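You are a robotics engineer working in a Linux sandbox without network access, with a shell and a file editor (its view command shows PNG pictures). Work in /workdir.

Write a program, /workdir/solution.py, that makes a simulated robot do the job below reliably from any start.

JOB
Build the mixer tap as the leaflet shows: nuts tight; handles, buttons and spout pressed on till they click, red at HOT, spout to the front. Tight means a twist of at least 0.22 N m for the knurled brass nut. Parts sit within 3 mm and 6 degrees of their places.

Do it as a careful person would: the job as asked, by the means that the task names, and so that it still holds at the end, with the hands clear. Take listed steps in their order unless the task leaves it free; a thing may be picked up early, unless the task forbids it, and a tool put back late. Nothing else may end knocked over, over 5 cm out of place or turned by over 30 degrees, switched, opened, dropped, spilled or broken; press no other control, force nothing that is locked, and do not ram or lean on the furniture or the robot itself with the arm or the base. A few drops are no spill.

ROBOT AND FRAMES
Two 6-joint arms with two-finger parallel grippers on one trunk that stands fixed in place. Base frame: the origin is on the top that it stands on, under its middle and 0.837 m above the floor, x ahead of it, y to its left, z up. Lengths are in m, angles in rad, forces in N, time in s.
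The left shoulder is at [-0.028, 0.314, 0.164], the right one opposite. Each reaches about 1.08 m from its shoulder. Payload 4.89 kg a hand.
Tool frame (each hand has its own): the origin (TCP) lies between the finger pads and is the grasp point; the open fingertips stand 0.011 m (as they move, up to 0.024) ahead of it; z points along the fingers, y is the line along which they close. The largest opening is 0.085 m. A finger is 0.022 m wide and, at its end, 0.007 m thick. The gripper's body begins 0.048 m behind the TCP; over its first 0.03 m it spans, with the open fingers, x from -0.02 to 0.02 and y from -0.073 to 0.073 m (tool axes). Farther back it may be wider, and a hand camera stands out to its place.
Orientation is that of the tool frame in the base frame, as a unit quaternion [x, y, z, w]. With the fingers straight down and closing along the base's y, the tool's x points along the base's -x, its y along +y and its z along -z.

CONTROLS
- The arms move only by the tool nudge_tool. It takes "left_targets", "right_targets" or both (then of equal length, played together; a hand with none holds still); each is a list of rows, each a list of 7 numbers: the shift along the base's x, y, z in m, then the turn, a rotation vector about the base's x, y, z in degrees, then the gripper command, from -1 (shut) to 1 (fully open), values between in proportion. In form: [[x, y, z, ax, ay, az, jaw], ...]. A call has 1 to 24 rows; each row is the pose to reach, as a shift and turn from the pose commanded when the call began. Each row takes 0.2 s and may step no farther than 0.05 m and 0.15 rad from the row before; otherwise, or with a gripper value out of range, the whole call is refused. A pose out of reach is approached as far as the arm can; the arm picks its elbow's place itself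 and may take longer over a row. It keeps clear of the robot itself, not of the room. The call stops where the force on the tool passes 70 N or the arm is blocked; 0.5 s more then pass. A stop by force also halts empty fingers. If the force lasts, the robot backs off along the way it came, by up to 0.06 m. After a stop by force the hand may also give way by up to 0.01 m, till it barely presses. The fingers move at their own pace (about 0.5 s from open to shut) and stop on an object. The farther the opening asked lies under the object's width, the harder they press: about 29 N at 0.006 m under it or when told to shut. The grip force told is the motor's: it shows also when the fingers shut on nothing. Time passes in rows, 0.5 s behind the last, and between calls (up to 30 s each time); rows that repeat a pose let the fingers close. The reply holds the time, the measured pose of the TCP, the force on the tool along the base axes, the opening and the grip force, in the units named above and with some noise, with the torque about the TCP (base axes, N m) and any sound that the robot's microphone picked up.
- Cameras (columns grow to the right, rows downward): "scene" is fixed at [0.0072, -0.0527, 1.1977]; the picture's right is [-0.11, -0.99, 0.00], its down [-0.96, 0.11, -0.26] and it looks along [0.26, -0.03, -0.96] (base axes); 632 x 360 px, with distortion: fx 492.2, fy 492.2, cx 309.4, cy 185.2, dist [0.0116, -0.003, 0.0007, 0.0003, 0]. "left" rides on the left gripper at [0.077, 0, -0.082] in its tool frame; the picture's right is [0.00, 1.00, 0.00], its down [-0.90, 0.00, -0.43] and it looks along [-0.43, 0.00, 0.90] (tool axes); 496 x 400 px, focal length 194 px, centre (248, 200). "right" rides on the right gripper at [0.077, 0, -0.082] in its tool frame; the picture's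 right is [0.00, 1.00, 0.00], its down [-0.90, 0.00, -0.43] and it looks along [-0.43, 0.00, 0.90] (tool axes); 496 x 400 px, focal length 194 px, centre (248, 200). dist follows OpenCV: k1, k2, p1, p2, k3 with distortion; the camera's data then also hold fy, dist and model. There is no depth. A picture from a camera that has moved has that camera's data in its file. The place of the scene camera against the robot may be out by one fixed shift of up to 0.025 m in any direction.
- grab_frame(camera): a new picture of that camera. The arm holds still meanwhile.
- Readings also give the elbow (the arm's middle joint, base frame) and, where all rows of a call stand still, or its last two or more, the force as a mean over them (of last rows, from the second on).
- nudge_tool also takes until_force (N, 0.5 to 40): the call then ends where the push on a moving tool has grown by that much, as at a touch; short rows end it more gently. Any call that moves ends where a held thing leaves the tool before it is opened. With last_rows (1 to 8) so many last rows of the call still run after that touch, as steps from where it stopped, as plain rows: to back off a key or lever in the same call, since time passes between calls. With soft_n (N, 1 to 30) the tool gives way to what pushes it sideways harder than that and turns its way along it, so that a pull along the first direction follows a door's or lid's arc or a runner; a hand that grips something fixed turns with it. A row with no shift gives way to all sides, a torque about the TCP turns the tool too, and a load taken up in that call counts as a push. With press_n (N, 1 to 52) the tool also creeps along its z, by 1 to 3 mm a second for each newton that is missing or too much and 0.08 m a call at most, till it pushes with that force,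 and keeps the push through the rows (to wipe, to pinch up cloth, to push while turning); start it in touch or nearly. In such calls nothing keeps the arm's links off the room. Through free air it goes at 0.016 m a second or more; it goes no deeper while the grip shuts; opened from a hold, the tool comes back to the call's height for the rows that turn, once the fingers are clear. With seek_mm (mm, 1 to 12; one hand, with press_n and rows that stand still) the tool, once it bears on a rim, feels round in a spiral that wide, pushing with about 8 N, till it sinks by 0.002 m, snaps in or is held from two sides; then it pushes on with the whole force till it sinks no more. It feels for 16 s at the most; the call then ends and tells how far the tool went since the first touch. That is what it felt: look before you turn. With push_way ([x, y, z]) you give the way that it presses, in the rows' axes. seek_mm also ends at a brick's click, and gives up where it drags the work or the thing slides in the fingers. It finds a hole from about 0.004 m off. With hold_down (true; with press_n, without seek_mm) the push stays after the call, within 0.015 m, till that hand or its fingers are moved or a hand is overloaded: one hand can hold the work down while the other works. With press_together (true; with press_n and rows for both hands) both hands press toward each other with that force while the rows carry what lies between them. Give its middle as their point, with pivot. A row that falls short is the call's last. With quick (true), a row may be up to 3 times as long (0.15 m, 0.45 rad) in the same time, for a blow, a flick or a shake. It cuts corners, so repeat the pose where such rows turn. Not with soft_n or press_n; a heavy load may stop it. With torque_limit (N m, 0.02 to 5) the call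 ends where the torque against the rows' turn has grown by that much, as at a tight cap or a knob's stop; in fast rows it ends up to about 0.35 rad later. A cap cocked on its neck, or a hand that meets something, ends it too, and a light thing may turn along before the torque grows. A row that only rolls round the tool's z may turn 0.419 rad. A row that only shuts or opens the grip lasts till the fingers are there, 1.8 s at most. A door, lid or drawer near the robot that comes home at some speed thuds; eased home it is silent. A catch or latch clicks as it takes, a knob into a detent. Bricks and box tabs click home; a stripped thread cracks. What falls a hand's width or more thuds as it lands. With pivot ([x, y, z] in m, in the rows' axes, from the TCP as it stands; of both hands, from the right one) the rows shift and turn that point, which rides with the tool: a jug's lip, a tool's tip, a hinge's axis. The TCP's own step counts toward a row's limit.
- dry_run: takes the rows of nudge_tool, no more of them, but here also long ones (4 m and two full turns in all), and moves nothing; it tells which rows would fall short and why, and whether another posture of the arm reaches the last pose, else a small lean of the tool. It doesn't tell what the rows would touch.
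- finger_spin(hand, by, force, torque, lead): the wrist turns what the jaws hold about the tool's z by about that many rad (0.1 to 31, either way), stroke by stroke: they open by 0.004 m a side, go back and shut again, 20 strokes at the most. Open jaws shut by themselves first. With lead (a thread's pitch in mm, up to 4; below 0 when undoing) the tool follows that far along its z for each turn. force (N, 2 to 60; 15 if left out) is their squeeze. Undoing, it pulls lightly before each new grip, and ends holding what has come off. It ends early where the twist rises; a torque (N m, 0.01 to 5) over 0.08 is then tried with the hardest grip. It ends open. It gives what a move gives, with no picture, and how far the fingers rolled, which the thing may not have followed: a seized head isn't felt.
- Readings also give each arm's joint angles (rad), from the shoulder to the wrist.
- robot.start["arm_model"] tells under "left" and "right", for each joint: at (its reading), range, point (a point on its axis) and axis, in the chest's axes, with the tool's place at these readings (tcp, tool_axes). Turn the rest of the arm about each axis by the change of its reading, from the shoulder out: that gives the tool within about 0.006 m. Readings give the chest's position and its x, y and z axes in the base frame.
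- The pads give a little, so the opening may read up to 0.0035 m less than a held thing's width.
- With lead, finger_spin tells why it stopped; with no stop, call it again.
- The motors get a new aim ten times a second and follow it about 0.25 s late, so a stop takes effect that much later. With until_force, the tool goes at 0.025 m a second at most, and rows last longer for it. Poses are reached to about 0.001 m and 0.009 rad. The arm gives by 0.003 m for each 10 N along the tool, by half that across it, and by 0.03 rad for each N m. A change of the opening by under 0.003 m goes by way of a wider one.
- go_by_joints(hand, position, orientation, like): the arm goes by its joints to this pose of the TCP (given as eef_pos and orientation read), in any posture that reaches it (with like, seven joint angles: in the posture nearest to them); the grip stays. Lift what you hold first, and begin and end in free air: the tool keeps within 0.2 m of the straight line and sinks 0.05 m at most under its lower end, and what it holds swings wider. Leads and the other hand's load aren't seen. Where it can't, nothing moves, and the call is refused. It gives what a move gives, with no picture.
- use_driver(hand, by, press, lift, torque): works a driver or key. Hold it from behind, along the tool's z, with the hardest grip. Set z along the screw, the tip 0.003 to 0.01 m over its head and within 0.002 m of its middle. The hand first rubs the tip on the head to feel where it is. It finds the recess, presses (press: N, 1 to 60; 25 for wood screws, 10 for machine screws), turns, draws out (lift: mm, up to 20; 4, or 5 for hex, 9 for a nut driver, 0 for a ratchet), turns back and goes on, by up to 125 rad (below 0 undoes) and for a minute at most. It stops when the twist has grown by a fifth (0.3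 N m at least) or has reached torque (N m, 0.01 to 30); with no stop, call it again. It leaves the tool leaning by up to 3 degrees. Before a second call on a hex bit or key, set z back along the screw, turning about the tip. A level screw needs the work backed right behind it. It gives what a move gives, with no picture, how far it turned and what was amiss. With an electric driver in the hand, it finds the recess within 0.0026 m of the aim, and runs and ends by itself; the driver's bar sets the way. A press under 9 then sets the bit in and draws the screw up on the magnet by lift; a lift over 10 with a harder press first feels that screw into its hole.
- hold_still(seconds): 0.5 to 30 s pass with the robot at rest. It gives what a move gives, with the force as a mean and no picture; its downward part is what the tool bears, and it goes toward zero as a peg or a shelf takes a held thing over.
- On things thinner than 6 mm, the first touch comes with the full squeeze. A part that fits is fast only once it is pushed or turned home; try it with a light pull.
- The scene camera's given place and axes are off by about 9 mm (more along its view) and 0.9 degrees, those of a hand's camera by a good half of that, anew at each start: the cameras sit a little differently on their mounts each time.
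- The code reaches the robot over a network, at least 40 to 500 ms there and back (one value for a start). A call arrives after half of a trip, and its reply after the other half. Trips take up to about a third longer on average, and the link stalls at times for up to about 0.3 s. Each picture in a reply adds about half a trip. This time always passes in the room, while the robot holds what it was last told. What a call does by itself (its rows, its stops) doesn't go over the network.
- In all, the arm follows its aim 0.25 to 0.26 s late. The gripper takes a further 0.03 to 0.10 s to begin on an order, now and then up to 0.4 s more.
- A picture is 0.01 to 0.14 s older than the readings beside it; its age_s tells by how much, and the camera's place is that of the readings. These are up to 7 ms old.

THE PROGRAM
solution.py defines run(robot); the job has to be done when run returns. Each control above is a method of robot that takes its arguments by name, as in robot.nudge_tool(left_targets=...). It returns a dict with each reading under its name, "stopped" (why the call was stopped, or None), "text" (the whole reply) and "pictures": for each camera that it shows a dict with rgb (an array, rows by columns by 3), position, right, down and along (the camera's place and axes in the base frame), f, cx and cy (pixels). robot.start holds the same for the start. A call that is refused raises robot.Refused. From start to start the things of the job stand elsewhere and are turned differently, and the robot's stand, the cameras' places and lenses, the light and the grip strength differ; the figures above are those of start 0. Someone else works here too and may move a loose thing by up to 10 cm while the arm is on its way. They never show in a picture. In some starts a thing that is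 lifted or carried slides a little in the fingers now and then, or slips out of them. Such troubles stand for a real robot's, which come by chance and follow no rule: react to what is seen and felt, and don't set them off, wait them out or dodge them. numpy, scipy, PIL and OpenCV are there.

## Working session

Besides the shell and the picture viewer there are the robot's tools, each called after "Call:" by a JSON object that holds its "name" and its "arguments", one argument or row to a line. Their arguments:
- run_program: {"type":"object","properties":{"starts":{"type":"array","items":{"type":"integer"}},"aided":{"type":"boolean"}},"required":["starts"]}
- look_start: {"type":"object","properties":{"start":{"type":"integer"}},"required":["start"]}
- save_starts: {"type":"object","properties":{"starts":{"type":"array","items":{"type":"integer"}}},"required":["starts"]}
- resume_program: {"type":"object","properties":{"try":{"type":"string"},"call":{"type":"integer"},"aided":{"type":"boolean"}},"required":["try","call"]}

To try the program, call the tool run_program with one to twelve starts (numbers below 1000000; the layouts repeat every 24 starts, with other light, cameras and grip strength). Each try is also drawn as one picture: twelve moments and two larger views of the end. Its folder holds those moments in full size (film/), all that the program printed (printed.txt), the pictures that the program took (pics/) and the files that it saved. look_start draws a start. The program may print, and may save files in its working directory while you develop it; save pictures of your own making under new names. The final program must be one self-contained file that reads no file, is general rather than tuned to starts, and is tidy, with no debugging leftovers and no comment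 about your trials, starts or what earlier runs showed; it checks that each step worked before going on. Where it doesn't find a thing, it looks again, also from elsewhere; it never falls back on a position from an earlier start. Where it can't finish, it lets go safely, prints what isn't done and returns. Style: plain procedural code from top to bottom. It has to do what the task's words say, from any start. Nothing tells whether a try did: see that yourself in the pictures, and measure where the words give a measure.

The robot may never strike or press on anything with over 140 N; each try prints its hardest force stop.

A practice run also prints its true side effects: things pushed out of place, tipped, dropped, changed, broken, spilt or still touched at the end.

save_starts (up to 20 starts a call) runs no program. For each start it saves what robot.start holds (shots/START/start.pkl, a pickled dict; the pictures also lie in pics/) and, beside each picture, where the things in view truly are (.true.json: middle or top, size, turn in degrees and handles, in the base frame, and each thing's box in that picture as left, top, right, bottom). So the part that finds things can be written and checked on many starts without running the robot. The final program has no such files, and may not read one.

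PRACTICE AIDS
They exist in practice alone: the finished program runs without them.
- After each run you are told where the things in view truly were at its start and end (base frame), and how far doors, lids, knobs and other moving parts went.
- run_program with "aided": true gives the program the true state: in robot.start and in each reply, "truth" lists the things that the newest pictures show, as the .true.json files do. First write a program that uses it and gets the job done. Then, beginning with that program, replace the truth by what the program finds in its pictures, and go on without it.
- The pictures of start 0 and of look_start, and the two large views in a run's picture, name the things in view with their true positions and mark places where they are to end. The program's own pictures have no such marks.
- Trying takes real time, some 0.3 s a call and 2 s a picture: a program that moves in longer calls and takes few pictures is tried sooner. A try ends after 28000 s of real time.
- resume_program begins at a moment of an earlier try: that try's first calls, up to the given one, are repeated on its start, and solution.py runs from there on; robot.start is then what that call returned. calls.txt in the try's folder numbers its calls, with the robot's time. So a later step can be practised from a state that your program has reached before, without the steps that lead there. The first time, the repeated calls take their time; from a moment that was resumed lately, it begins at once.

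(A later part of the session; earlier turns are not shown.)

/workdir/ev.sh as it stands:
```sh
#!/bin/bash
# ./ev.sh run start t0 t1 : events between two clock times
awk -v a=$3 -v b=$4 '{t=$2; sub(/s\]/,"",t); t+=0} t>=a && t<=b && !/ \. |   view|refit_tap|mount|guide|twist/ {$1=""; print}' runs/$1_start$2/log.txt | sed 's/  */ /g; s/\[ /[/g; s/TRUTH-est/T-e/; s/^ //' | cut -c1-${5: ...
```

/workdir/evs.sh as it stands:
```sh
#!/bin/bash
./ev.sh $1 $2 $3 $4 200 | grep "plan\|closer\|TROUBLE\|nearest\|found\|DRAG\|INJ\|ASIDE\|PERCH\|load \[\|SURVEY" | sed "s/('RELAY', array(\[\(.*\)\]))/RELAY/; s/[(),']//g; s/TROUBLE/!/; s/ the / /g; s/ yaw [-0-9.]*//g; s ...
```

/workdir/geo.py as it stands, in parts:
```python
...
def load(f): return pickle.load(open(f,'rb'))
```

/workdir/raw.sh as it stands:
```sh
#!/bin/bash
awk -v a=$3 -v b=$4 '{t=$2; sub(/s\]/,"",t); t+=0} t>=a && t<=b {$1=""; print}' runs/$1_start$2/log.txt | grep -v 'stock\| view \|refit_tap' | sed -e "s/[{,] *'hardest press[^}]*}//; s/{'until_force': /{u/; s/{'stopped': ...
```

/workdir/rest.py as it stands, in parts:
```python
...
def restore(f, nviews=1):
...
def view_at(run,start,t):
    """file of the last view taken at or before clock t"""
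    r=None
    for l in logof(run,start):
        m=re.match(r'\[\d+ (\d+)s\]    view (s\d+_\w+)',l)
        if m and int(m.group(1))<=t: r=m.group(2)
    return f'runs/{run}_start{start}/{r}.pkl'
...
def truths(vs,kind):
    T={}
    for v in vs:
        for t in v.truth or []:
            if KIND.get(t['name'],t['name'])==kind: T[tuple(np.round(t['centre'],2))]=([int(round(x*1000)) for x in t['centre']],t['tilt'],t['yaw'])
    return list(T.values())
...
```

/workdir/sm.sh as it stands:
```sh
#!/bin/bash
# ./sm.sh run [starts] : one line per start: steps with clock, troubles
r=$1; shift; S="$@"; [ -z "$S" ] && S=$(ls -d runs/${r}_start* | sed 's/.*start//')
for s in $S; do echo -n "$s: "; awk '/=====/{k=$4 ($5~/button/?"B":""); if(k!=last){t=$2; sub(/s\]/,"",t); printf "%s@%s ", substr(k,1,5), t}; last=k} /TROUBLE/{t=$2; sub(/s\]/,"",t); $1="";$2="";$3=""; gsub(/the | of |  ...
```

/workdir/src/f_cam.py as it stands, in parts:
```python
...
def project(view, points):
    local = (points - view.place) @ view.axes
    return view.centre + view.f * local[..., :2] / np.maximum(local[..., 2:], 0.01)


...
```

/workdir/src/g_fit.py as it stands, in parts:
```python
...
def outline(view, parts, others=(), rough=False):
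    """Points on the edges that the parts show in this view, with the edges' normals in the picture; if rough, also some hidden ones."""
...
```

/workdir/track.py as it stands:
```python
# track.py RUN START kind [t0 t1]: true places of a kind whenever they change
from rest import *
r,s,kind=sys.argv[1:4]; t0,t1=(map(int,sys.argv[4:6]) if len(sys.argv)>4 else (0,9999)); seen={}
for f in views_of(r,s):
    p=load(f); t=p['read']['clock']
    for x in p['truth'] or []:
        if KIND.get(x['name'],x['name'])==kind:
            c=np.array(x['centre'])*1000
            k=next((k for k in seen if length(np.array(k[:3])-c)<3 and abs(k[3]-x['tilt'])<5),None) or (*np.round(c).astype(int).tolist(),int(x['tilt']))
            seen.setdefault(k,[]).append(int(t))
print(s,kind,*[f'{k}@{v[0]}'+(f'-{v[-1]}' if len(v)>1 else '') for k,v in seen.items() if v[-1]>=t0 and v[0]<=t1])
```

```bash
cd /workdir; ./evs.sh 038 494 1380 2400 spout | cut -c1-230 | head -70; cat > t71.py <<'E'
from rest import *
import sys
ims=[]
for s,t in ((494,1410),(494,1437),(494,1703),(494,2132),(489,2122),(489,2149)):
    f=view_at('038',s,t); v=restore(f)[0]; p=load(f); im=p['rgb'][...,::-1].copy()
    if v.held:
        for u in project(v,outline(v,v.held)[0]): cv2.circle(im,tuple(int(x) for x in u),1,(0,255,0),-1)
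    cv2.putText(im,f'{s} {t} {f[-14:]}',(5,20),0,0.6,(0,255,255),2); ims.append(im); print(s,t,truths([v],'spout'))
cv2.imwrite('v/a.png',np.vstack([np.hstack(ims[:3]),np.hstack(ims[3:])]))
E
grep -n "refit_load" runs/038_start4{94,89}/log.txt | tail -22 | cut -c1-160 | grep -v False;  grep -n "refit_load" runs/038_start494/log.txt | tail -3 | cut -c1-160; grep -n "refit_load" runs/038_start489/log.txt | tail -3 | cut -c1-160
```

```text
1385s] closer [0.6 0.6 0 ]
1396s] load [0.8 0 75.5] [-0.0028 0 -1 ] w 15.9
1433s] ! does not click on
1433s] plan R l0 [0 0] o30 t0 [326.2 -119.5 134 ] w-0 -0 seat
1437s] ! is not where it was
1460s] found 4 [0.79 521 5 62 0  0.74 spout 331 65 11 92  0.73 spout 346 78 11 92 ]
1460s] SURVEY
1577s] found 21 [0.71 302 168 11 92 ]
1631s] found 4 [1.43 139 -49 11 91  0.78 spout 527 1 61 0 ]
1631s] nearest 139 -49 11 91 
1631s] plan R l60 [0 0] o30 t92 [99.2 -118.5 12.8] w-32 60 seat
1680s] closer [-1.1 -5.2 0 ]
1693s] load [52.3 0 55.1] [-0.8611 0 -0.5085] w 16.8
1725s] ! does not click on
1725s] plan R l0 [0 0] o30 t0 [325.9 -120.8 134 ] w-0 -0 seat
1731s] ! is not where it was
1755s] found 4 [1.14 266 203 11 92  0.83 spout 278 -154 74 0 ]
1755s] SURVEY
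1822s] ! R arm does not get there
1862s] found 20 [1.15 265 204 11 92  0.83 spout 124 -716 11 91 ]
1862s] plan L l45 [0 0] o30 t92 [226.9 274 12.8] w-47 45 seat
1895s] closer [-0.3 -0.3 0 ]
1908s] load [42.1 0 66.7] [-0.7065 -0 -0.7077] w 16.8
1929s] ! something is in way of hand
1938s] ! something is in way of hand
1939s] PUT ASIDE
1982s] nearest 265 205 11 91 
1982s] plan L l45 [0 0] o30 t92 [232.4 277.7 12.7] w-47 45 seat
1992s] closer [-0.4 -0.3 0 ]
2004s] load [41.7 0 66.8] [-0.7057 0 -0.7085] w 16.4
2025s] ! something is in way of hand
2154s] ! does not click on
2154s] plan L l0 [0 12] o30 t0 [326.5 -120.1 134 ] w-0 -0 seat
2160s] ! is not where it was
2184s] found 4 []
2184s] SURVEY
2305s] found 21 [0.81 226 -355 21 92  0.70 spout 364 99 11 92 ]
2356s] found 4 [1.58 226 -356 21 92  0.83 spout 300 -133 73 0 ]
2356s] nearest 226 -356 21 92 
2356s] plan R l60 [0 0] o30 t92 [261.9 -426.9 22.8] w-32 60 seat
2390s] ! L arm was held up on its way
2390s] plan R l-75 [0 0] o30 t92 [261.9 -426.9 22.8] w17 -75 seat
1197:[972 1932s] refit_load False [ 0.  0. -0.] turn [ 0. -0. -0.] 
1245:[1012 2018s] refit_load True [-3.7  0.  -3.7] turn [ 0.  0. -0.] 
1256:[1019 2028s] refit_load False [0. 0. 0.] turn [-0. -0.  0.] 
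1063:[827 1692s] refit_load False [-0. -0. -0.] turn [ 0. -0. -0.] TRUTH-est [ 0.3 -3.6  0.4] tilt 0 yaw 77.0
1111:[865 1778s] refit_load False [ 0.  0. -0.] turn [ 0. -0.  0.] TRUTH-est [-0.3 -0.2  0.1] tilt 0 yaw -77.0
1240:[952 2032s] refit_load False [0. 0. 0.] turn [ 0. -0. -0.] 
```

```bash
cd /workdir; grep -n "refit_load" runs/038_start494/log.txt | tail -5 | cut -c1-160; ./evs.sh 038 489 1780 2400 spout | cut -c1-200 | head -50; sed -i 's/for s,t in .*/for s,t in ((494,1410),(494,1437),(494,1705),(494,2028),(489,2032),(489,2152)):/' t71.py; python3 t71.py
```

```text
1086:[871 1703s] refit_load True [-6.6 -0.  -3.8] turn [-0. -0. -0.] 
1186:[965 1922s] refit_load True [-4.2  0.  -4.2] turn [-0. -0.  0.] 
1197:[972 1932s] refit_load False [ 0.  0. -0.] turn [ 0. -0. -0.] 
1245:[1012 2018s] refit_load True [-3.7  0.  -3.7] turn [ 0.  0. -0.] 
1256:[1019 2028s] refit_load False [0. 0. 0.] turn [-0. -0.  0.] 
1798s] plan R l0 [0 0] o30 t0 [442.4 -383.4 10 ] w-0 -0 seat
1805s] closer [0.3 0.3 0 ]
1821s] load [-0.1 0 75.4] [0 0 -1] w 16.2
1827s] ! a part slipped out of fingers
1858s] found 4 [1.63 412 -263 21 92 ]
1858s] nearest 412 -263 21 92 
1858s] plan L l60 [0 3] o30 t92 [443.5 -189.7 22.8] w-32 60 seat
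1908s] closer [0.8 -0.3 0 ]
1919s] load [55.6 0 56.5] [-0.8645 -0 -0.5026] w 17.7
1926s] ! a part slipped out of fingers
1950s] found 4 [1.20 462 -159 14 94 ]
1950s] nearest 462 -159 14 94 
1950s] plan R l75 [0 0] o30 t95 [513.3 -97.9 13.8] w-20 75 seat
2008s] closer [-0.2 -0.2 0 ]
2020s] load [60.2 0 40.2] [-0.9657 0 -0.2598] w 16.7
2145s] ! does not click on
2145s] plan R l0 [0 0] o30 t0 [315.8 -0.3 134 ] w-0 -0 seat
2152s] ! is not where it was
2180s] found 4 [1.11 238 -137 11 92  0.87 spout 315 -44 74 0  0.76 spout 341 180 11 92 ]
2180s] SURVEY
2311s] found 21 [0.98 238 -134 11 92  0.75 spout 119 -611 11 92  0.75 spout 232 -685 62 0 ]
2369s] found 4 [1.27 234 -137 11 92 ]
2369s] nearest 234 -137 11 92 
2369s] plan L l60 [0 0] o24 t92 [162 -101.8 12.8] w-32 60 seat
494 1410 []
494 1437 []
494 1705 []
494 2028 []
489 2032 []
489 2152 []
```

View /workdir/v/a.png

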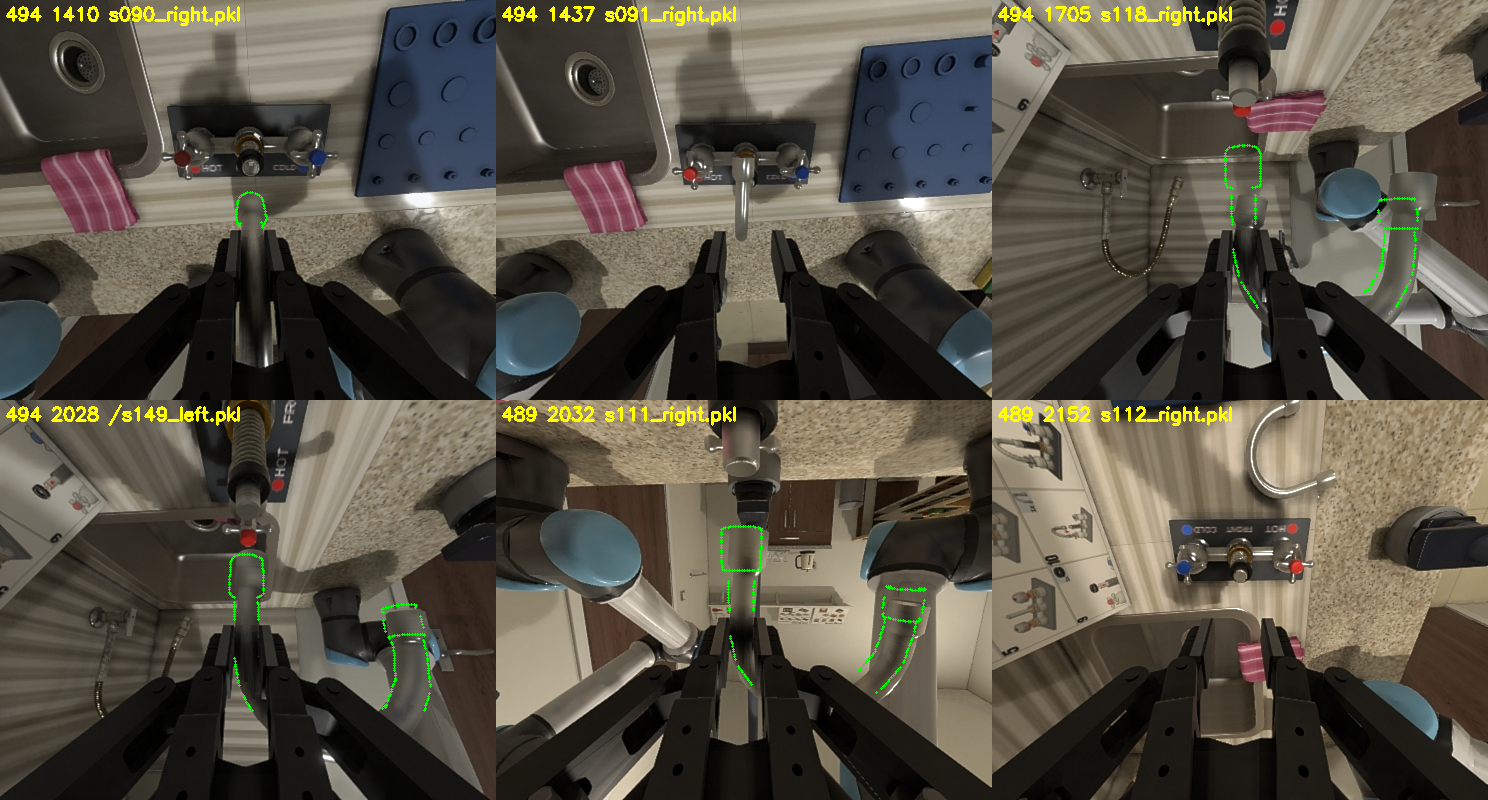

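```bash
cd /workdir; ./raw.sh 038 489 2030 2146 150 | grep -v '^[0-9]*s\] R [23] \[' | sed 's/\[[-0-9. ]*\] F/F/' | cut -c1-110; echo; ./raw.sh 038 494 2016 2155 150 | grep -v '^[0-9]*s\] L [23] \[' | sed 's/\[[-0-9. ]*\] F/F/' | cut -c1-110 | awk 'NR<16 || NR>50'
```

```text
2030s] R 22 F [-0.6 -0.1 -0.7] w 0.0167
2032s] refit_load False [0. 0. 0.] turn [0. -0. -0.]
2032s] guide 0.56 riser top-socket [-1.3 0.4 0. ] TRUTH-est [-1.3 0.1 0. ] tilt 0 yaw -75.0
2038s] R 3 {u5} F [0.3 0.7 -0.7] w 0.0167 foot [-1.6 0.4 161.7]
2040s] R 3 {u5} F [-0.4 0.6 0.0] w 0.0167 foot [-1.4 0.8 153.4]
2043s] R 21 {u3.5} F [-0.1 -0.1 0.8] w 0.0167 foot [-1.4 0.4 150.4] TOUCH5
2045s] R 6 {p12.0} F [-0.1 -1.3 10.1] w 0.0167 foot [-1.5 0.3 150.2]
2048s] R 21 {u3.5} F [0.0 0.5 0.6] w 0.0167 foot [-0.4 -0.1 150.3] TOUCH5
2051s] R 6 {p12.0} F [1.1 -0.2 10.7] w 0.0167 foot [-0.5 -0.1 150.1]
2054s] R 20 {u3.5} F [0.0 -0.1 0.6] w 0.0167 foot [-2.3 -0.5 150.3] TOUCH5
2056s] R 6 {p12.0} F [-0.3 -0.1 10.9] w 0.0167 foot [-2.7 -0.5 150.2]
2059s] R 21 {u3.5} F [0.6 -1.3 0.2] w 0.0167 foot [-0.4 0.5 150.2] TOUCH5
2062s] R 6 {p12.0} F [0.3 -0.2 10.0] w 0.0167 foot [-0.6 0.6 150.1]
2065s] R 20 {u3.5} F [0.5 -0.2 0.2] w 0.0167 foot [-1.1 -0.7 150.4] TOUCH5
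2067s] R 6 {p12.0} F [1.1 -0.1 10.5] w 0.0167 foot [-1.4 -0.7 150.3]
2070s] R 21 {u3.5} F [0.1 -0.1 0.4] w 0.0167 foot [-1.7 1. 150.2] TOUCH5
2072s] R 6 {p12.0} F [1.3 0.2 10.0] w 0.0167 foot [-2. 1.1 150. ]
2076s] R 20 {u3.5} F [-0.3 -0.1 -0.1] w 0.0167 foot [-1.1 -0.6 150. ] TOUCH4
2078s] R 6 {p12.0} F [0.6 0.0 10.0] w 0.0167 foot [-1.4 -0.7 149.9]
2081s] R 20 {u3.5} F [-0.2 -0.4 0.3] w 0.0167 foot [-2.5 0.4 150.1] TOUCH5
2083s] R 6 {p12.0} F [0.2 -0.6 10.6] w 0.0167 foot [-2.6 0.5 149.9]
2086s] R 20 {u3.5} F [-1.0 -0.4 0.1] w 0.0167 foot [1.4 0.7 150.1] TOUCH5
2088s] R 6 {p12.0} F [0.6 -0.4 10.0] w 0.0167 foot [1.4 0.7 149.9]
2092s] R 20 {u3.5} F [-0.1 -0.3 0.0] w 0.0167 foot [-2.3 2. 149.9] TOUCH4
2094s] R 6 {p12.0} F [1.2 -0.1 10.2] w 0.0167 foot [-2.6 2. 149.9]
2097s] R 20 {u3.5} F [0.2 0.6 0.9] w 0.0167 foot [-1.6 -1.6 149.9] TOUCH5
2099s] R 6 {p12.0} F [0.0 -1.0 11.2] w 0.0167 foot [-1.5 -1.7 149.7]
2103s] R 20 {u3.5} F [0.3 0.6 0.8] w 0.0167 foot [1.4 2.7 149.8] TOUCH6
2105s] R 6 {p12.0} F [-0.1 -0.3 11.1] w 0.0167 foot [1.4 2.6 149.5]
2108s] R 20 {u3.5} F [0.2 -0.6 0.2] w 0.0167 foot [-4.1 1.5 149.7] TOUCH5
2110s] R 6 {p12.0} F [0.0 -0.2 10.9] w 0.0167 foot [-4.6 1.4 149.6]
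2114s] R 20 {u3.5} F [0.3 -0.4 0.3] w 0.0167 foot [-0.4 -1.3 149.9] TOUCH5
2116s] R 6 {p12.0} F [0.6 -0.7 10.5] w 0.0167 foot [-0.6 -1.3 149.8]
2119s] R 20 {u3.5} F [-0.4 0.2 0.1] w 0.0167 foot [-1.2 2.7 149.3] TOUCH5
2121s] R 6 {p12.0} F [0.4 0.2 10.8] w 0.0167 foot [-1.1 2.2 149.3]
2124s] R 20 {u3.5} F [-1.0 -0.6 0.9] w 0.0167 foot [-4.1 -0. 149.5] TOUCH5
2127s] R 6 {p12.0} F [1.3 -0.2 11.1] w 0.0167 foot [-4.6 -0. 149.4]
2130s] R 20 {u3.5} F [-0.4 0.7 0.2] w 0.0167 foot [0.1 -1.1 149.5] TOUCH4
2132s] R 6 {p12.0} F [-0.2 -0.5 9.6] w 0.0167 foot [0. -1.3 149.3]
2138s] R 20 {u3.5} F [-1.9 -3.0 -2.4] w 0.0167 foot [-2.1 2.3 133.2] {'stopped': 'stopped in row 17 (right han
2138s] seated foot [-2.1 2.3 133.2] clicked True
2138s] press_home
2140s] R 6 {p14.0} F [-2.5 -2.6 10.8] w 0.0164 foot [-2.8 2.2 132.3]
2145s] R 4 F [-0.8 0.3 -0.4] w 0.0252 pop
2145s] TROUBLE the spout does not click on
2145s] ===== spout 2
2145s] plan spout R lean 0 [0. 0.] open 30 tilt 0 [315.8 -0.3 134. ] world -0 -0 seat

2017s] L 12 F [-0.1 0.7 -1.7] w 0.0164 
2018s] refit_load True [-3.7 0. -3.7] turn [0. 0. -0.]
2018s] guide 0.48 riser top-socket [-0.2 -1. 0. ] TRUTH-est [-0. 0.7 0. ] tilt 0 yaw -45.0
2023s] L 4 {u5} F [0.3 -1.1 -0.8] w 0.0164 foot [-0.3 -0.2 160.6] 
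2025s] L 3 {u5} F [-0.3 -0.2 0.0] w 0.0164 foot [-0.3 -0.1 154.7] {'stopped': 'stopped in row 3 (left hand): t
2025s] TROUBLE something is in the way of the hand
2026s] L 1 F [-0.5 -0.1 -1.0] w 0.0164 
2026s] ===== spout 2
2028s] refit_load False [0. 0. 0.] turn [-0. -0. 0.]
2028s] guide 0.46 riser top-socket [-0.2 -1.4 0. ] TRUTH-est [-0.4 0.9 0. ] tilt 0 yaw -45.0
2034s] L 4 {u5} F [-0.4 -0.7 -1.1] w 0.0164 foot [-0.4 -1.6 162.2] 
2035s] L 3 {u5} F [-0.6 -0.6 2.8] w 0.0164 foot [-0.5 -1.9 154.7] 
2040s] L 20 {u3.5} F [0.0 -0.2 1.6] w 0.0164 foot [-0.4 -1.5 154.6] {'stopped': 'stopped in row 2 (left hand):
2042s] L 6 {p12.0} F [-1.2 -0.7 10.9] w 0.0164 foot [-0.6 -1.3 154.5] 
2044s] L 23 {u3.5} F [-0.6 0.3 -0.2] w 0.0164 foot [-0.5 -1.6 154.7] {'stopped': 'stopped in row 4 (left hand)
2126s] L 24 {u3.5} F [0.6 -0.2 0.6] w 0.0164 foot [4.3 -2. 154.1] {'stopped': 'stopped in row 5 (left hand): t
2128s] L 6 {p12.0} F [-0.9 -0.6 9.8] w 0.0164 foot [4.3 -1.9 154. ] 
2130s] L 22 {u3.5} F [-0.8 -0.4 -0.4] w 0.0164 foot [-0.7 2.4 154.1] {'stopped': 'stopped in row 4 (left hand)
2132s] L 6 {p12.0} F [0.0 1.4 9.5] w 0.0164 foot [-0.6 2.3 154.1] 
2135s] L 24 {u3.5} F [-0.7 -0.4 0.3] w 0.0164 foot [-3.1 -4.5 154.2] {'stopped': 'stopped in row 4 (left hand)
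2137s] L 6 {p12.0} F [-0.7 0.1 12.1] w 0.0164 foot [-2.9 -4.3 154. ] 
2139s] L 24 {u3.5} F [0.4 0.1 0.6] w 0.0164 foot [3.4 -3.5 154.2] {'stopped': 'stopped in row 3 (left hand): t
2141s] L 6 {p12.0} F [-0.7 -0.5 11.0] w 0.0164 foot [3.5 -3.4 154. ] 
2146s] L 23 {u3.5} F [1.6 0.0 -0.1] w 0.0164 foot [1.3 2.4 139.3] {'stopped': 'stopped in row 16 (left hand): 
2148s] L 6 {p12.0} F [-1.6 -4.8 13.0] w 0.0164 foot [0.5 1.8 137.5] {'heard': 'snap'
2148s] seated foot [0.5 1.8 137.5] clicked True
2148s] press_home
2150s] L 6 {p14.0} F [-0.5 -4.3 13.1] w 0.0164 foot [0.4 1.9 137.5] 
2154s] L 4 F [-0.7 0.2 -0.2] w 0.0253 
2154s] TROUBLE the spout does not click on
2154s] ===== spout 2
2154s] plan spout L lean 0 [0. 12.] open 30 tilt 0 [326.5 -120.1 134. ] world -0 -0 seat
```

```bash
cd /workdir; for s in 481 485 486 487 488 489 490 492 493 494 496 497; do awk -v s=$s '/=====/{k=$4" "$5" "$6} /refit_load True/{print s,k,$0}' runs/038_start$s/log.txt | cut -c1-170; done; cat src/f_cam.py src/g_fit.py
```

```text
486 handle 3  [965 1864s] refit_load True [-0.  -0.  -2.3] turn [-0. -0.  0.] TRUTH-est [  84.8 -151.8  -42.9] tilt 0 yaw -68.0
494 spout 2  [753 1410s] refit_load True [-38.6   0.   -5. ] turn [  0.  -41.8   0. ] 
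494 spout 2  [871 1703s] refit_load True [-6.6 -0.  -3.8] turn [-0. -0. -0.] 
494 spout 2  [965 1922s] refit_load True [-4.2  0.  -4.2] turn [-0. -0.  0.] 
494 spout 2  [1012 2018s] refit_load True [-3.7  0.  -3.7] turn [ 0.  0. -0.] 
497 cartridge 1  [149 272s] refit_load True [-0.   0.   3.2] turn [-0.  0.  0.] TRUTH-est [ 0.1 -0.1  0.6] tilt 0 yaw -115.0


# ---------------------------------------------------------------- pictures

CAMERA_PLACE, CAMERA_AXES = np.array([0.077, 0, -0.082]), turn(EY * -25.5 * DEG) @ turn(UP * np.pi / 2)
# The edges that show on a finger, in mm from the middle of its pad's tip.
FINGER_EDGES = [[(-11, 0.1, -12), (-11, 0.1, -34)], [(11, 1.55, -8), (11, 1.55, -32)], [(8, 0.8, 0.35), (8, 5, 0.35)]]


def make_view(hand, picture, tcp, tool, width, robot_balls):
    """A hand camera's picture with its colour planes, their slopes and the hand's pose."""
    logs = cv2.GaussianBlur(np.log(picture["rgb"].astype(np.float32) + 10), (0, 0), 0.6)
    red, green, blue = cv2.split(logs)
    planes = cv2.merge([(red + green + blue) / 3, 1.5 * (red - green), 1.5 * (green - blue)])
    place, axes = tcp + tool @ CAMERA_PLACE, tool @ CAMERA_AXES
    return SimpleNamespace(planes=planes, du=cv2.Sobel(planes, -1, 1, 0, scale=1 / 8), dv=cv2.Sobel(planes, -1, 0, 1, scale=1 / 8),
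                           f=picture["f"], centre=np.array([picture["cx"], picture["cy"]]) - 0.5, given=(place, axes),
                           place=place, axes=axes, tcp=tcp, tool=tool, width=width, robot=robot_balls, hand=hand,
                           held=[], cells=None, edges=None)


def correct_view(view, mount):
    place, axes = view.given
    view.place, view.axes = place + axes @ mount[:3] * MM, axes @ turn(mount[3:] * DEG)
    return view


def project(view, points):
    local = (points - view.place) @ view.axes
    return view.centre + view.f * local[..., :2] / np.maximum(local[..., 2:], 0.01)


def rays(view, pixels):
    flat = (pixels - view.centre) / view.f
    return np.concatenate([flat, np.ones_like(flat[..., :1])], -1) @ view.axes.T


def sample(image, pixels):
    grid = pixels.reshape(-1, pixels.shape[-2], 2).astype(np.float32)
    values = cv2.remap(image, grid, None, cv2.INTER_LINEAR, borderMode=cv2.BORDER_REPLICATE)
    return values.reshape(pixels.shape[:-1] + image.shape[2:])


def in_sight(view, points, margin=MM):
    """Which points lie in the picture and are not hidden by the robot."""
    pixels = project(view, points)
    clear = ((pixels > 2) & (pixels < np.array(view.planes.shape[1::-1]) - 3)).all(-1)
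    eye, way = (view.place - view.tcp) @ view.tool, (points - view.place) @ view.tool + 1e-9
    low, high = (corners[:6] for corners in hand_boxes(view.width))
    for mirror in ([1, 1, 1], [1, -1, 1]):
        a, b = (((corners * mirror - eye) / way[..., None, :]) for corners in (low - margin, high + margin))
        enter, leave = np.minimum(a, b).max(-1), np.maximum(a, b).min(-1)
        clear &= ~((enter < leave) & (enter < 1) & (leave > 0)).any(-1)
    centres, radii = view.robot[:, :3] - view.place, view.robot[:, 3]
    passing = unit(points - view.place) @ centres.T
    hit = (dot(centres, centres) - passing ** 2 < radii ** 2) & (passing > 0) & (passing < length(points - view.place)[..., None])
    return clear & ~hit.any(-1)


def keypoints(view):
    grey = view.planes[..., 0]
    grey = np.clip(128 + 170 * (grey - cv2.GaussianBlur(grey, (0, 0), 12)), 0, 255).astype(np.uint8)
    points, marks = cv2.SIFT_create(2000, contrastThreshold=0.02, enable_precise_upscale=True).detectAndCompute(grey, None)
    pixels = np.array([p.pt for p in points])
    keep = in_sight(view, view.place + rays(view, pixels), 0.006)
    flat = np.column_stack([(pixels - view.centre) / view.f, np.ones(len(pixels))])
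    return flat[keep], np.sqrt(marks / marks.sum(1, keepdims=True))[keep]


def finger_edges(views, mount):
    """Points on the edges of the open fingers as the first view has them, the pixels where they show, and the edges' normals."""
    view, width = correct_view(views[0], mount), np.mean([view.width for view in views])
    lines = [(spread(line, 2) * MM + [0, width / 2, tip_reach(width)]) * [1, side, 1] for line in FINGER_EDGES for side in (1, -1)]
    lines = [view.tcp + line @ view.tool.T for line in lines]
    normals = np.vstack([unit(np.gradient(project(view, line), axis=0))[:, ::-1] * [1, -1] for line in lines])
    points, offsets = np.vstack(lines), np.arange(-3, 3.1, 0.25)
    grey = np.exp(np.median([view.planes[..., 0] for view in views], 0))
    across = project(view, points)[:, None] + normals[:, None] * offsets[:, None]
    weights = (sample(grey, across + normals[:, None] / 2) - sample(grey, across - normals[:, None] / 2)) ** 4 + 1e-9
    return points, project(view, points) + normals * (weights @ offsets / weights.sum(1))[:, None], normals


def calibrate(views):
    """How a hand camera really sits (mm, degrees), by the room and the open fingers; and the points matched."""
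    found = [keypoints(view) for view in views]
    pairs = [(i, j, found[i][0][a.queryIdx], found[j][0][a.trainIdx])
             for i, j in itertools.combinations(range(len(views)), 2)
             for a, b in cv2.BFMatcher().knnMatch(found[i][1], found[j][1], k=2) if a.distance < 0.8 * b.distance]
    first, second, flat_a, flat_b = (np.array(column) for column in zip(*pairs))
    places, axes = (np.array([view.given[k] for view in views]) for k in (0, 1))

    def meet(mount):
        """How far (px) the two rays of each match miss each other, where they meet, how far off, and px per m of depth."""
        eyes, looks = places + axes @ mount[:3] * MM, axes @ turn(mount[3:] * DEG)
        a, b = np.einsum("nij,nj->ni", looks[first], flat_a), np.einsum("nij,nj->ni", looks[second], flat_b)
        base, normal = eyes[second] - eyes[first], np.cross(a, b)
        s, t = (dot(np.cross(base, way), normal) / dot(normal, normal) for way in (b, a))
        points, scale = (eyes[first] + a * s[:, None] + eyes[second] + b * t[:, None]) / 2, views[0].f / np.hypot(s, t)
        return dot(base, unit(normal)) * scale, points, np.minimum(s, t), length(normal) * scale

    def misfit(mount, good, on_top):
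        gaps, points, _, parallax = meet(mount)
        return np.concatenate([gaps[good], 0.7 * (points[:, 2] * parallax)[on_top], mount[:3] * 0.02, mount[3:] * 0.1,
                               2 * dot(project(correct_view(views[0], mount), on_fingers) - shown, normals)])

    mount, on_fingers, shown, normals = np.zeros(6), np.zeros((0, 3)), np.zeros((0, 2)), np.zeros((0, 2))
    for gate, soft in ((15, 4), (4, 1), (1.5, 0.3), (1.5, 0.5), (1, 0.3)):
        gaps, points, depth, parallax = meet(mount)
        good = (abs(gaps) < gate) & (depth > 0.07) & (depth < 0.7) & (points[:, 2] > -0.03)
        on_top = good & (points[:, 0] < 0.13) & (abs(points[:, 2]) < 0.004) & (gate < 2)
        mount = least_squares(misfit, mount, loss="cauchy", f_scale=soft, args=(good, on_top)).x
        if gate < 2:
            on_fingers, shown, normals = finger_edges(views, mount)
    gaps, points, depth, parallax = meet(mount)
    return mount, points[good & (abs(gaps) < 0.5) & (parallax > 120)]


def take_view(hand):
    call("hold_still", seconds=0.5)
    picture = call("grab_frame", camera=hand)["pictures"][hand]
    arms = [with_radius(arm_balls(arm_chain(side, joints_of(side))[0]), ARM_BALLS[:, 2] - 0.004) for side in (hand, other(hand))]
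    robot_balls = np.vstack([arms[0][~WRIST], arms[1], trunk_balls()[:11] - [0, 0, 0, 0.016]])
    view = correct_view(make_view(hand, picture, *pose_of(hand), width_of(hand), robot_balls), now.mount[hand])
    view.held = [held_part(hand)] if now.load else []
    return view


# ---------------------------------------------------------------- fitting outlines to pictures

def hidden_by(part, points, eye):
    """Which points the part hides from the eye."""
    way, size = unit(eye - points), part.shape.size
    passing = dot(middle_of(part) - points, way)
    near = (length(points + way * passing[:, None] - middle_of(part)) < size) & (passing > -size)
    hidden = np.zeros(len(points), bool)
    if near.any() and part.kind != "tray":
        steps = np.maximum(passing[near, None] + np.arange(-size, size, 0.001 + size / 40), 0.0015)
        march = points[near, None] + way[near, None] * steps[..., None]
        hidden[near] = inside(part.shape, (march - part.origin) @ part.axes, 0.6 * MM).any(1)
    return hidden


def edge_lines(view, part):
    """The lines in space along which a part may show an edge in this view."""
    lines = []
    for piece in part.shape.pieces:
        points = part.origin + (piece[:, None, :1] * ring(1, 0) + piece[:, None, 1:] * UP).reshape(-1, 3) @ part.axes.T
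        hull = cv2.convexHull(project(view, points).astype(np.float32), returnPoints=False)[:, 0]
        lines.append(points[[*hull, hull[0]]])
    lines += [part.origin + np.vstack([loop, loop[:1]]) @ part.axes.T for loop in part.shape.loops]
    for a, b, radius in part.shape.rods:
        a, b = part.origin + part.axes @ a, part.origin + part.axes @ b
        sight = unit((a + b) / 2 - view.place)
        if length(b - a) < MM:
            lines.append(a + ring(radius, 0, 24)[[*range(24), 0]] @ frame_about(sight).T)
        else:
            lines += [np.array([a, b]) + side * radius * unit(np.cross(sight, b - a)) for side in (1, -1)]
    return lines


def outline(view, parts, others=(), rough=False):
    """Points on the edges that the parts show in this view, with the edges' normals in the picture; if rough, also some hidden ones."""
    points, steps = [], []
    for line in (line for part in parts for line in edge_lines(view, part)):
        way = np.concatenate([[0], np.cumsum(length(np.diff(project(view, line), axis=0)))])
        at = np.linspace(0, way[-1], int(np.clip(way[-1] / 2.5, min(len(line), 8), 90)) + 1)
        even = np.column_stack([np.interp(at, way, column) for column in line.T])
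        points.append((even[1:] + even[:-1]) / 2)
        steps.append(np.diff(even, axis=0))
    points, steps = np.vstack(points), np.vstack(steps)
    keep = np.ones(len(points), bool) if rough else in_sight(view, points)
    for part in [] if rough and parts[0].shape.rods else [*parts, *others]:
        keep[keep] = ~hidden_by(part, points[keep], view.place)
    along = unit(project(view, points + steps / 2) - project(view, points - steps / 2))
    return points[keep], along[keep, ::-1] * [1, -1]


def edge_evidence(views, parts, others, pivot, reach):
    """How clearly an edge shows at each offset (px) from each outline point, and how a shift or turn moves the point."""
    offsets = np.arange(-reach, reach + 0.1, 0.5)
    others = [part for part in others if length(middle_of(part) - pivot) < parts[0].shape.size + part.shape.size + 0.06]
    profiles, slopes = [np.zeros((0, len(offsets)))], [np.zeros((0, 6))]
    for view in views:
        points, normals = outline(view, parts, [*others, *view.held])
        if len(points):
            pixels = project(view, points)
            across = pixels[:, None] + normals[:, None] * offsets[:, None]
            du, dv, nu, nv = sample(view.du, across), sample(view.dv, across), normals[:, :1, None], normals[:, 1:, None]
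            profiles.append(np.maximum(length(du * nu + dv * nv) - 1.5 * length(dv * nu - du * nv), 0))
            shift = np.column_stack([dot(project(view, points + way * 1e-4) - pixels, normals) * 1e4 for way in np.eye(3)])
            slopes.append(np.column_stack([shift, np.cross(points - pivot, shift)]))
    return offsets, np.vstack(profiles), np.vstack(slopes)


def slide(views, parts, ways, reach, others=()):
    """The parts, shifted along the ways by up to the reach to where their outlines lie best on edges."""
    pivot = middle_of(parts[0])
    scale = views[0].f / min(length(view.place - pivot) for view in views)
    steps = np.linspace(-reach, reach, 2 * int(np.clip(reach * scale * 1.3, 2, 14 if len(ways) < 3 else 6)) + 1)
    shifts = np.array(list(itertools.product(steps, repeat=len(ways)))) @ np.array(ways)
    offsets, profiles, slopes = edge_evidence(views, parts, others, pivot, np.ceil(1.7 * reach * scale) + 2)
    if len(profiles) < 12:
        return parts
    index = np.clip(np.rint((shifts @ slopes[:, :3].T - offsets[0]) * 2).astype(int), 0, len(offsets) - 1)
    scores = (profiles / (profiles + 0.05))[np.arange(len(profiles)), index].mean(1)
    return [shifted(part, shifts[scores.argmax()]) for part in parts]


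def fit(views, parts, ways, hinges=(), others=(), blurs=(1.5, 1.0, 0.7), about=None):
    """The parts, moved as one along the ways and about the hinges till their outlines lie on edges, and how well they do."""
    freedoms = np.array([[*way * MM, 0, 0, 0] for way in ways] + [[0, 0, 0, *hinge * 0.03] for hinge in hinges]).reshape(-1, 6)
    for blur in blurs:
        pivot = middle_of(parts[0]) if about is None else about
        offsets, profiles, slopes = edge_evidence(views, parts, others, pivot, np.ceil(3 * blur) + 1)
        if len(profiles) < 12:
            return parts, 0.0
        slopes, amount = slopes @ freedoms.T, np.zeros(len(freedoms))
        weights = (profiles / (profiles.max(1, keepdims=True) + 0.03)) ** 2
        for _ in range(12):
            pull = weights * np.exp(-0.5 * ((offsets - (slopes @ amount)[:, None]) / blur) ** 2)
            amount = np.linalg.solve(slopes.T @ (slopes * pull.sum(1)[:, None]) + 0.02 * np.eye(len(amount)), slopes.T @ (pull @ offsets))
        twist = amount @ freedoms
        parts = [shifted(part, twist[:3], turn(twist[3:]), pivot) for part in parts]
    clarity = (profiles * (abs(offsets - (slopes @ amount)[:, None]) <= 0.75)).max(1)
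    return parts, (clarity / (clarity + 0.05)).mean()
```

```bash
cd /workdir; ./sm.sh 038 487 | cut -c1-500; grep -n "=====" runs/038_start487/log.txt | head -8; python3 track.py 038 487 seal | cut -c1-700; ./raw.sh 038 487 163 200 130 | cut -c1-130 | tail -32
```

```text
487: SV seal@96 cartr@233 riser@316 <345 something in way hand> <355 something in way hand> <365 something in way hand> sd <540 riser does not go down to> <661 riser does not go down to> <779 riser does not go down to> sd <954 riser does not go down to> <1070 riser does not go down to> <1192 riser does not go down to> sd <1257 something in way hand> <1267 something in way hand> <1277 something in way hand> <1277 something in way hand> sd END 1294s]
43:[55 96s] ===== seal 1
76:[79 160s] ===== seal 2
108:[102 196s] ===== seal 3
142:[127 233s] ===== cartridge 1
177:[152 273s] ===== cartridge 3
214:[179 316s] ===== riser 2
239:[197 346s] ===== riser 2
250:[204 356s] ===== riser 2
487 seal (248, -235, 22, 0)@13-129 (248, -295, 22, 0)@13-165 (248, -355, 22, 0)@13-200 (384, -25, 79, 3)@145 (383, 5, 45, 0)@160-1270 (414, -91, 80, 8)@182 (421, -61, 51, 86)@195-422 (454, -156, 82, 3)@217 (463, -127, 45, 0)@233-1270 (424, -62, 51, 90)@543-1270
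164s] L 9 [249.2 -294.5 110.4] F [-0.1 0.5 0.4] w 0.0321
165s] colour 0.37 score 0.89 seal
165s] closer [0.1 0.3 0. ] TRUTH-est [0.3 -0.2 0. ] tilt 0 yaw -90.0
167s] L 1 [248.3 -295.3 109.6] F [0.2 -0.8 0.5] w 0.0321
171s] L 15 {u5} [247.1 -294.9 51.5] F [-0.2 -0.7 -0.7] w 0.0321
172s] L 2 {u5} [246.6 -295. 44.4] F [0.3 -1.2 0.6] w 0.0321
173s] L 2 [247.6 -294.5 44.6] F [1.2 -0.1 0.3] w 0.0321
174s] L 2 [247.6 -294.5 44.5] F [0.1 -0.3 -1.0] w 0.0187
176s] L 5 [248.2 -295.3 65.5] F [-0.3 0.5 0.2] w 0.0187
176s] load [-0.1 0. 25.5] [-0.0008 -0. -1. ] w 18.7
177s] L 1 [247.9 -295.2 72.6] F [0.4 0.4 -0.4] w 0.0187
181s] L 13 [414.3 -90.1 100.7] F [-0.1 -1.0 -0.8] w 0.0187
182s] refit_load False [0. -0. 0.] turn [0. -0. 0.] TRUTH-est [-0.2 -0.6 1.8] tilt 8 yaw -62.0
182s] guide 0.75 socket top-socket [0.2 0.3 0. ] sealshows True
185s] L 3 [423.5 -61.6 105.6] F [-0.1 0.1 0.0] w 0.0187
186s] L 4 {u5} [422.7 -60.4 93.3] F [-0.1 0.8 0.2] w 0.0187 foot [-0.2 0.6 67.8]
188s] L 3 {u5} [422.7 -60.3 84. ] F [-0.9 -0.8 0.5] w 0.0187 foot [-0.2 0.7 58.5]
189s] L 2 [423.4 -60.2 84.4] F [0.2 -0.1 0.2] w 0.0187
191s] L 11 {u3.5} [423.7 -60.2 80.3] F [-1.2 0.3 0.0] w 0.0187 foot [0.5 0.7 54.8] TOUCH6
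191s] seated foot [0.5 0.7 54.8] clicked False
192s] L 1 [423.7 -60.2 80.3] F [-0.3 0.0 -1.2] w 0.0187
193s] L 2 [423.5 -60.7 80.3] F [-0.2 -1.0 0.7] w 0.0272
194s] L 1 [423.8 -59.7 104.7] F [0.6 0.3 0.2] w 0.0272
196s] shows_seated True seal 1 score 0.74 dz -42.0 col 0.37
196s] PLACED seal TRUTH-est [-2.1 0. 6. ] tilt 86 yaw -102.0
196s] ===== seal 3
196s] plan seal L lean 0 [0. 0.] open 32 tilt 0 [247.8 -355.1 19. ] world -0 -0 seat
200s] L 9 [245.7 -355. 107.5] F [0.4 1.3 0.4] w 0.0323
```

```bash
cd /workdir; grep -h "PLACED seal" runs/03[578]_*/log.txt | grep -o "tilt [0-9]*" | sort | uniq -c | sort -k3 -n | awk '{printf "%s:%s ",$3,$1}'; echo; ./sm.sh 038 485 | cut -c1-400; ./raw.sh 038 485 600 1100 150 | awk '/===== nut 2/{on=1} on' | grep -E 'plan|load|guide|p5|TROUBLE|seated|PLACED|closer' | sed 's/\[[-0-9. ]*\] F/F/' | cut -c1-110 | awk 'NR<16 || /plan|load|guide|TROUBLE|seated|PLACED/'; python3 track.py 038 485 riser | cut -c1-500
```

```text
0:88 13:1 20:1 26:1 32:1 33:1 37:2 38:3 40:2 41:1 42:1 44:2 52:1 63:1 86:1 180:1 
485: SV seal@84 cartr@213 sd sd riser@389 nut@436 tight@484 nut@571 tight@619 nut@706 <867 nut does not go down to i> <992 nut does not go down to i> tight@1043 cover@1147 handl@1252 redB@1350 blueB@1407 sprin@1447 colla@1504 spout@1552 END 1623s]
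706s] plan nut L lean 35 [7. 0.] open 49 tilt 0 [555.6 -463.3 0. ] world 35 35 seat
719s] closer [0.5 -0.3 0. ] TRUTH-est [-0.2 0.6 -0.5] tilt 0 yaw -118.0
732s] load [11.8 0. 27.1] [-0.5704 0. -0.8214] w 34.7
743s] refit_load False [0. 0. 0.] turn [0. -0. -0.] TRUTH-est [-0.3 -0.2 -1. ] tilt 3 yaw -104.0
743s] guide 0.68 riser top-socket [-1.2 0.7 0. ] TRUTH-est [0.6 -0.8 0. ] tilt 0 yaw -75.0
772s] L 6 {p5.0} F [-2.1 -2.1 2.7] w 0.0347 foot [-0.7 0.8 56.1]
777s] L 6 {p5.0} F [-0.4 0.5 5.4] w 0.0347 foot [0.2 1. 56.8]
781s] L 6 {p5.0} F [-0.4 0.1 5.3] w 0.0347 foot [-0.9 -0.3 56.6]
786s] L 6 {p5.0} F [0.2 0.1 3.1] w 0.0347 foot [0.8 0.5 57. ]
790s] L 6 {p5.0} F [0.0 0.5 4.6] w 0.0347 foot [-0.3 -1.4 57.5]
795s] L 6 {p5.0} F [0.1 -0.3 5.7] w 0.0347 foot [0. 1.4 56.9]
799s] L 6 {p5.0} F [-0.3 -0.8 5.1] w 0.0347 foot [1.3 -0.7 57.6]
804s] L 6 {p5.0} F [0.1 0.7 2.8] w 0.0347 foot [-1. -0.1 56.7]
808s] L 6 {p5.0} F [-0.6 0.1 5.4] w 0.0347 foot [2.3 -0.3 57.6]
813s] L 6 {p5.0} F [-0.4 0.3 5.1] w 0.0347 foot [-0.6 1.4 56.4]
867s] TROUBLE the nut does not go down to its seat
871s] refit_load False [0. 0. -0.] turn [0. -0. -0.] TRUTH-est [-0.2 0.4 -0.9] tilt 0 yaw -105.0
871s] guide 0.67 riser top-socket [-1.5 1.1 0. ] TRUTH-est [-0.1 -0.5 0. ] tilt 0 yaw -86.0
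992s] TROUBLE the nut does not go down to its seat
997s] refit_load False [-0. 0. -0.] turn [-0. 0. 0.] TRUTH-est [-0.7 0.9 -0.9] tilt 0 yaw -105.0
997s] guide 0.67 riser top-socket [-1.6 1.1 0. ] TRUTH-est [-0.2 -0.6 0. ] tilt 0 yaw -116.0
1038s] seated foot [0.2 -0.4 53.3] clicked False
1043s] shows_seated True nut 1 score 0.71 dz 0.0 col 0.66
1043s] PLACED nut TRUTH-est [-0.2 0.2 -0.5] tilt 0 yaw -105.0
485 riser (442, -330, 61, 0)@12-393 (354, -76, 127, 1)@411 (337, -50, 99, 0)@435-1616
```

```bash
cd /workdir; ./evs.sh 038 486 1880 2400 "red button" | cut -c1-150 | head -60; python3 track.py 038 486 "red button" | cut -c1-600; ./raw.sh 038 496 1780 1850 200 | grep -v '^[0-9]*s\] [RL] ' | cut -c1-200
```

```text
1883s] plan L l105 [0 -3] o32 t90 [227.4 -385 18.7] w15 15 RELAY
1912s] closer [1.2 -1.5 0 ] T-e [-0.5 0.4 -3.7] t180
1923s] load [9.8 0 21.7] [-0.966 -0 0.2587] w 16.4
1962s] nearest 350 -155 9 89 T-e [0.1 -0.5 -3.7] t180
1962s] plan L l75 [3.5 0 ] o32 t90 [352 -150.9 8.7] w-15 43 RELAY
1968s] closer [-0.9 1.1 0 ] T-e [-0.2 -1.3 -3.7] t180
1983s] load [12.8 0 24.1] [-0.9659 -0 -0.2591] w 17.9
2024s] found 4 [1.35 345 -171 5 180 T-e [-0.1 0.5 0 ] t180]
2024s] nearest 345 -171 5 180 T-e [-0.1 0.5 0 ] t180
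2024s] plan L l135 [7 -9] o32 t180 [344.9 -171.5 10 ] w-45 42 RELAY
2045s] ! lies other way up
2045s] plan L l0 [0 0] o32 t0 [344.9 -171.6 0 ] w-0 -0 seat
2050s] ! lies other way up
2050s] plan L l135 [7 -9] o32 t180 [345.9 -171.6 10 ] w-45 42 RELAY
2071s] ! lies other way up
2071s] plan L l0 [0 0] o32 t0 [345.5 -171.6 0 ] w-0 -0 seat
2076s] ! lies other way up
2076s] plan L l135 [7 -9] o32 t180 [344.8 -171.6 10 ] w-45 42 RELAY
2098s] ! is not where it was
2126s] found 4 [1.15 345 -171 5 180 T-e [-0.4 0.4 0 ] t180]
2126s] nearest 345 -171 5 180 T-e [-0.4 0.4 0 ] t180
2126s] plan L l135 [7 -9] o32 t180 [345.2 -171.4 10 ] w-45 42 RELAY
2156s] ! is not where it was
2182s] found 4 [0.97 346 -171 5 180 T-e [-1 -0.3 0 ] t180]
2182s] nearest spring 498 -405 30 0 T-e [0.1 0.1 0 ] t0
2182s] SURVEY
2284s] found 21 [0.99 346 -171 5 180 T-e [-0.7 0.4 0 ] t180]
2319s] found 4 [0.95 345 -171 5 180 T-e [-0.1 -0 0 ] t180]
2319s] nearest 345 -171 5 180 T-e [-0.1 -0 0 ] t180
2319s] plan L l135 [7 -9] o32 t180 [344.9 -171 10 ] w-45 42 RELAY
2349s] ! is not where it was
2377s] found 4 [0.83 345 -172 5 180 T-e [-0.2 0.6 0 ] t180]
2377s] nearest spring 498 -405 30 0 T-e [0.3 -0.1 0 ] t0
2377s] SURVEY
486 red button (247, -415, 24, 0)@14-1045 (227, -391, 15, 180)@1071-1911 (350, -156, 5, 180)@1938-1967 (345, -171, 5, 180)@2000-2398
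1802s] seated foot [2.5 0.1 62.8] clicked False
1808s] shows_seated False spring 1 score 0.48 dz -9.1 col 0.81
1808s] LOOK ROUND [210.5 -2.8 150. ]
1838s] shows_seated False spring 4 score 0.55 dz -5.9 col 0.81
1838s] PERCHED None
1838s] colour 0.42 score 0.56 spring
1838s] colour 0.46 score 0.36 spring
1838s] found 4 [('1.02' 'spring' 254 33 24 89 'TRUTH-est [-43.1 -35.9 69.1] tilt 180 yaw -134.0') ('0.87' 'spring' 172 -278 12 89 'TRUTH-est [39.3 275.3 81.1] tilt 180 yaw -134.0')]
1838s] nearest (('spring' 254 33 24 89) 'TRUTH-est [-43.1 -35.9 69.1] tilt 180 yaw -134.0')
1838s] TROUBLE the spring has not stayed in its place
1838s] ===== spring 2
1838s] DRAG ('spring' 254 33 24 89) [0. 40. 0.]
```

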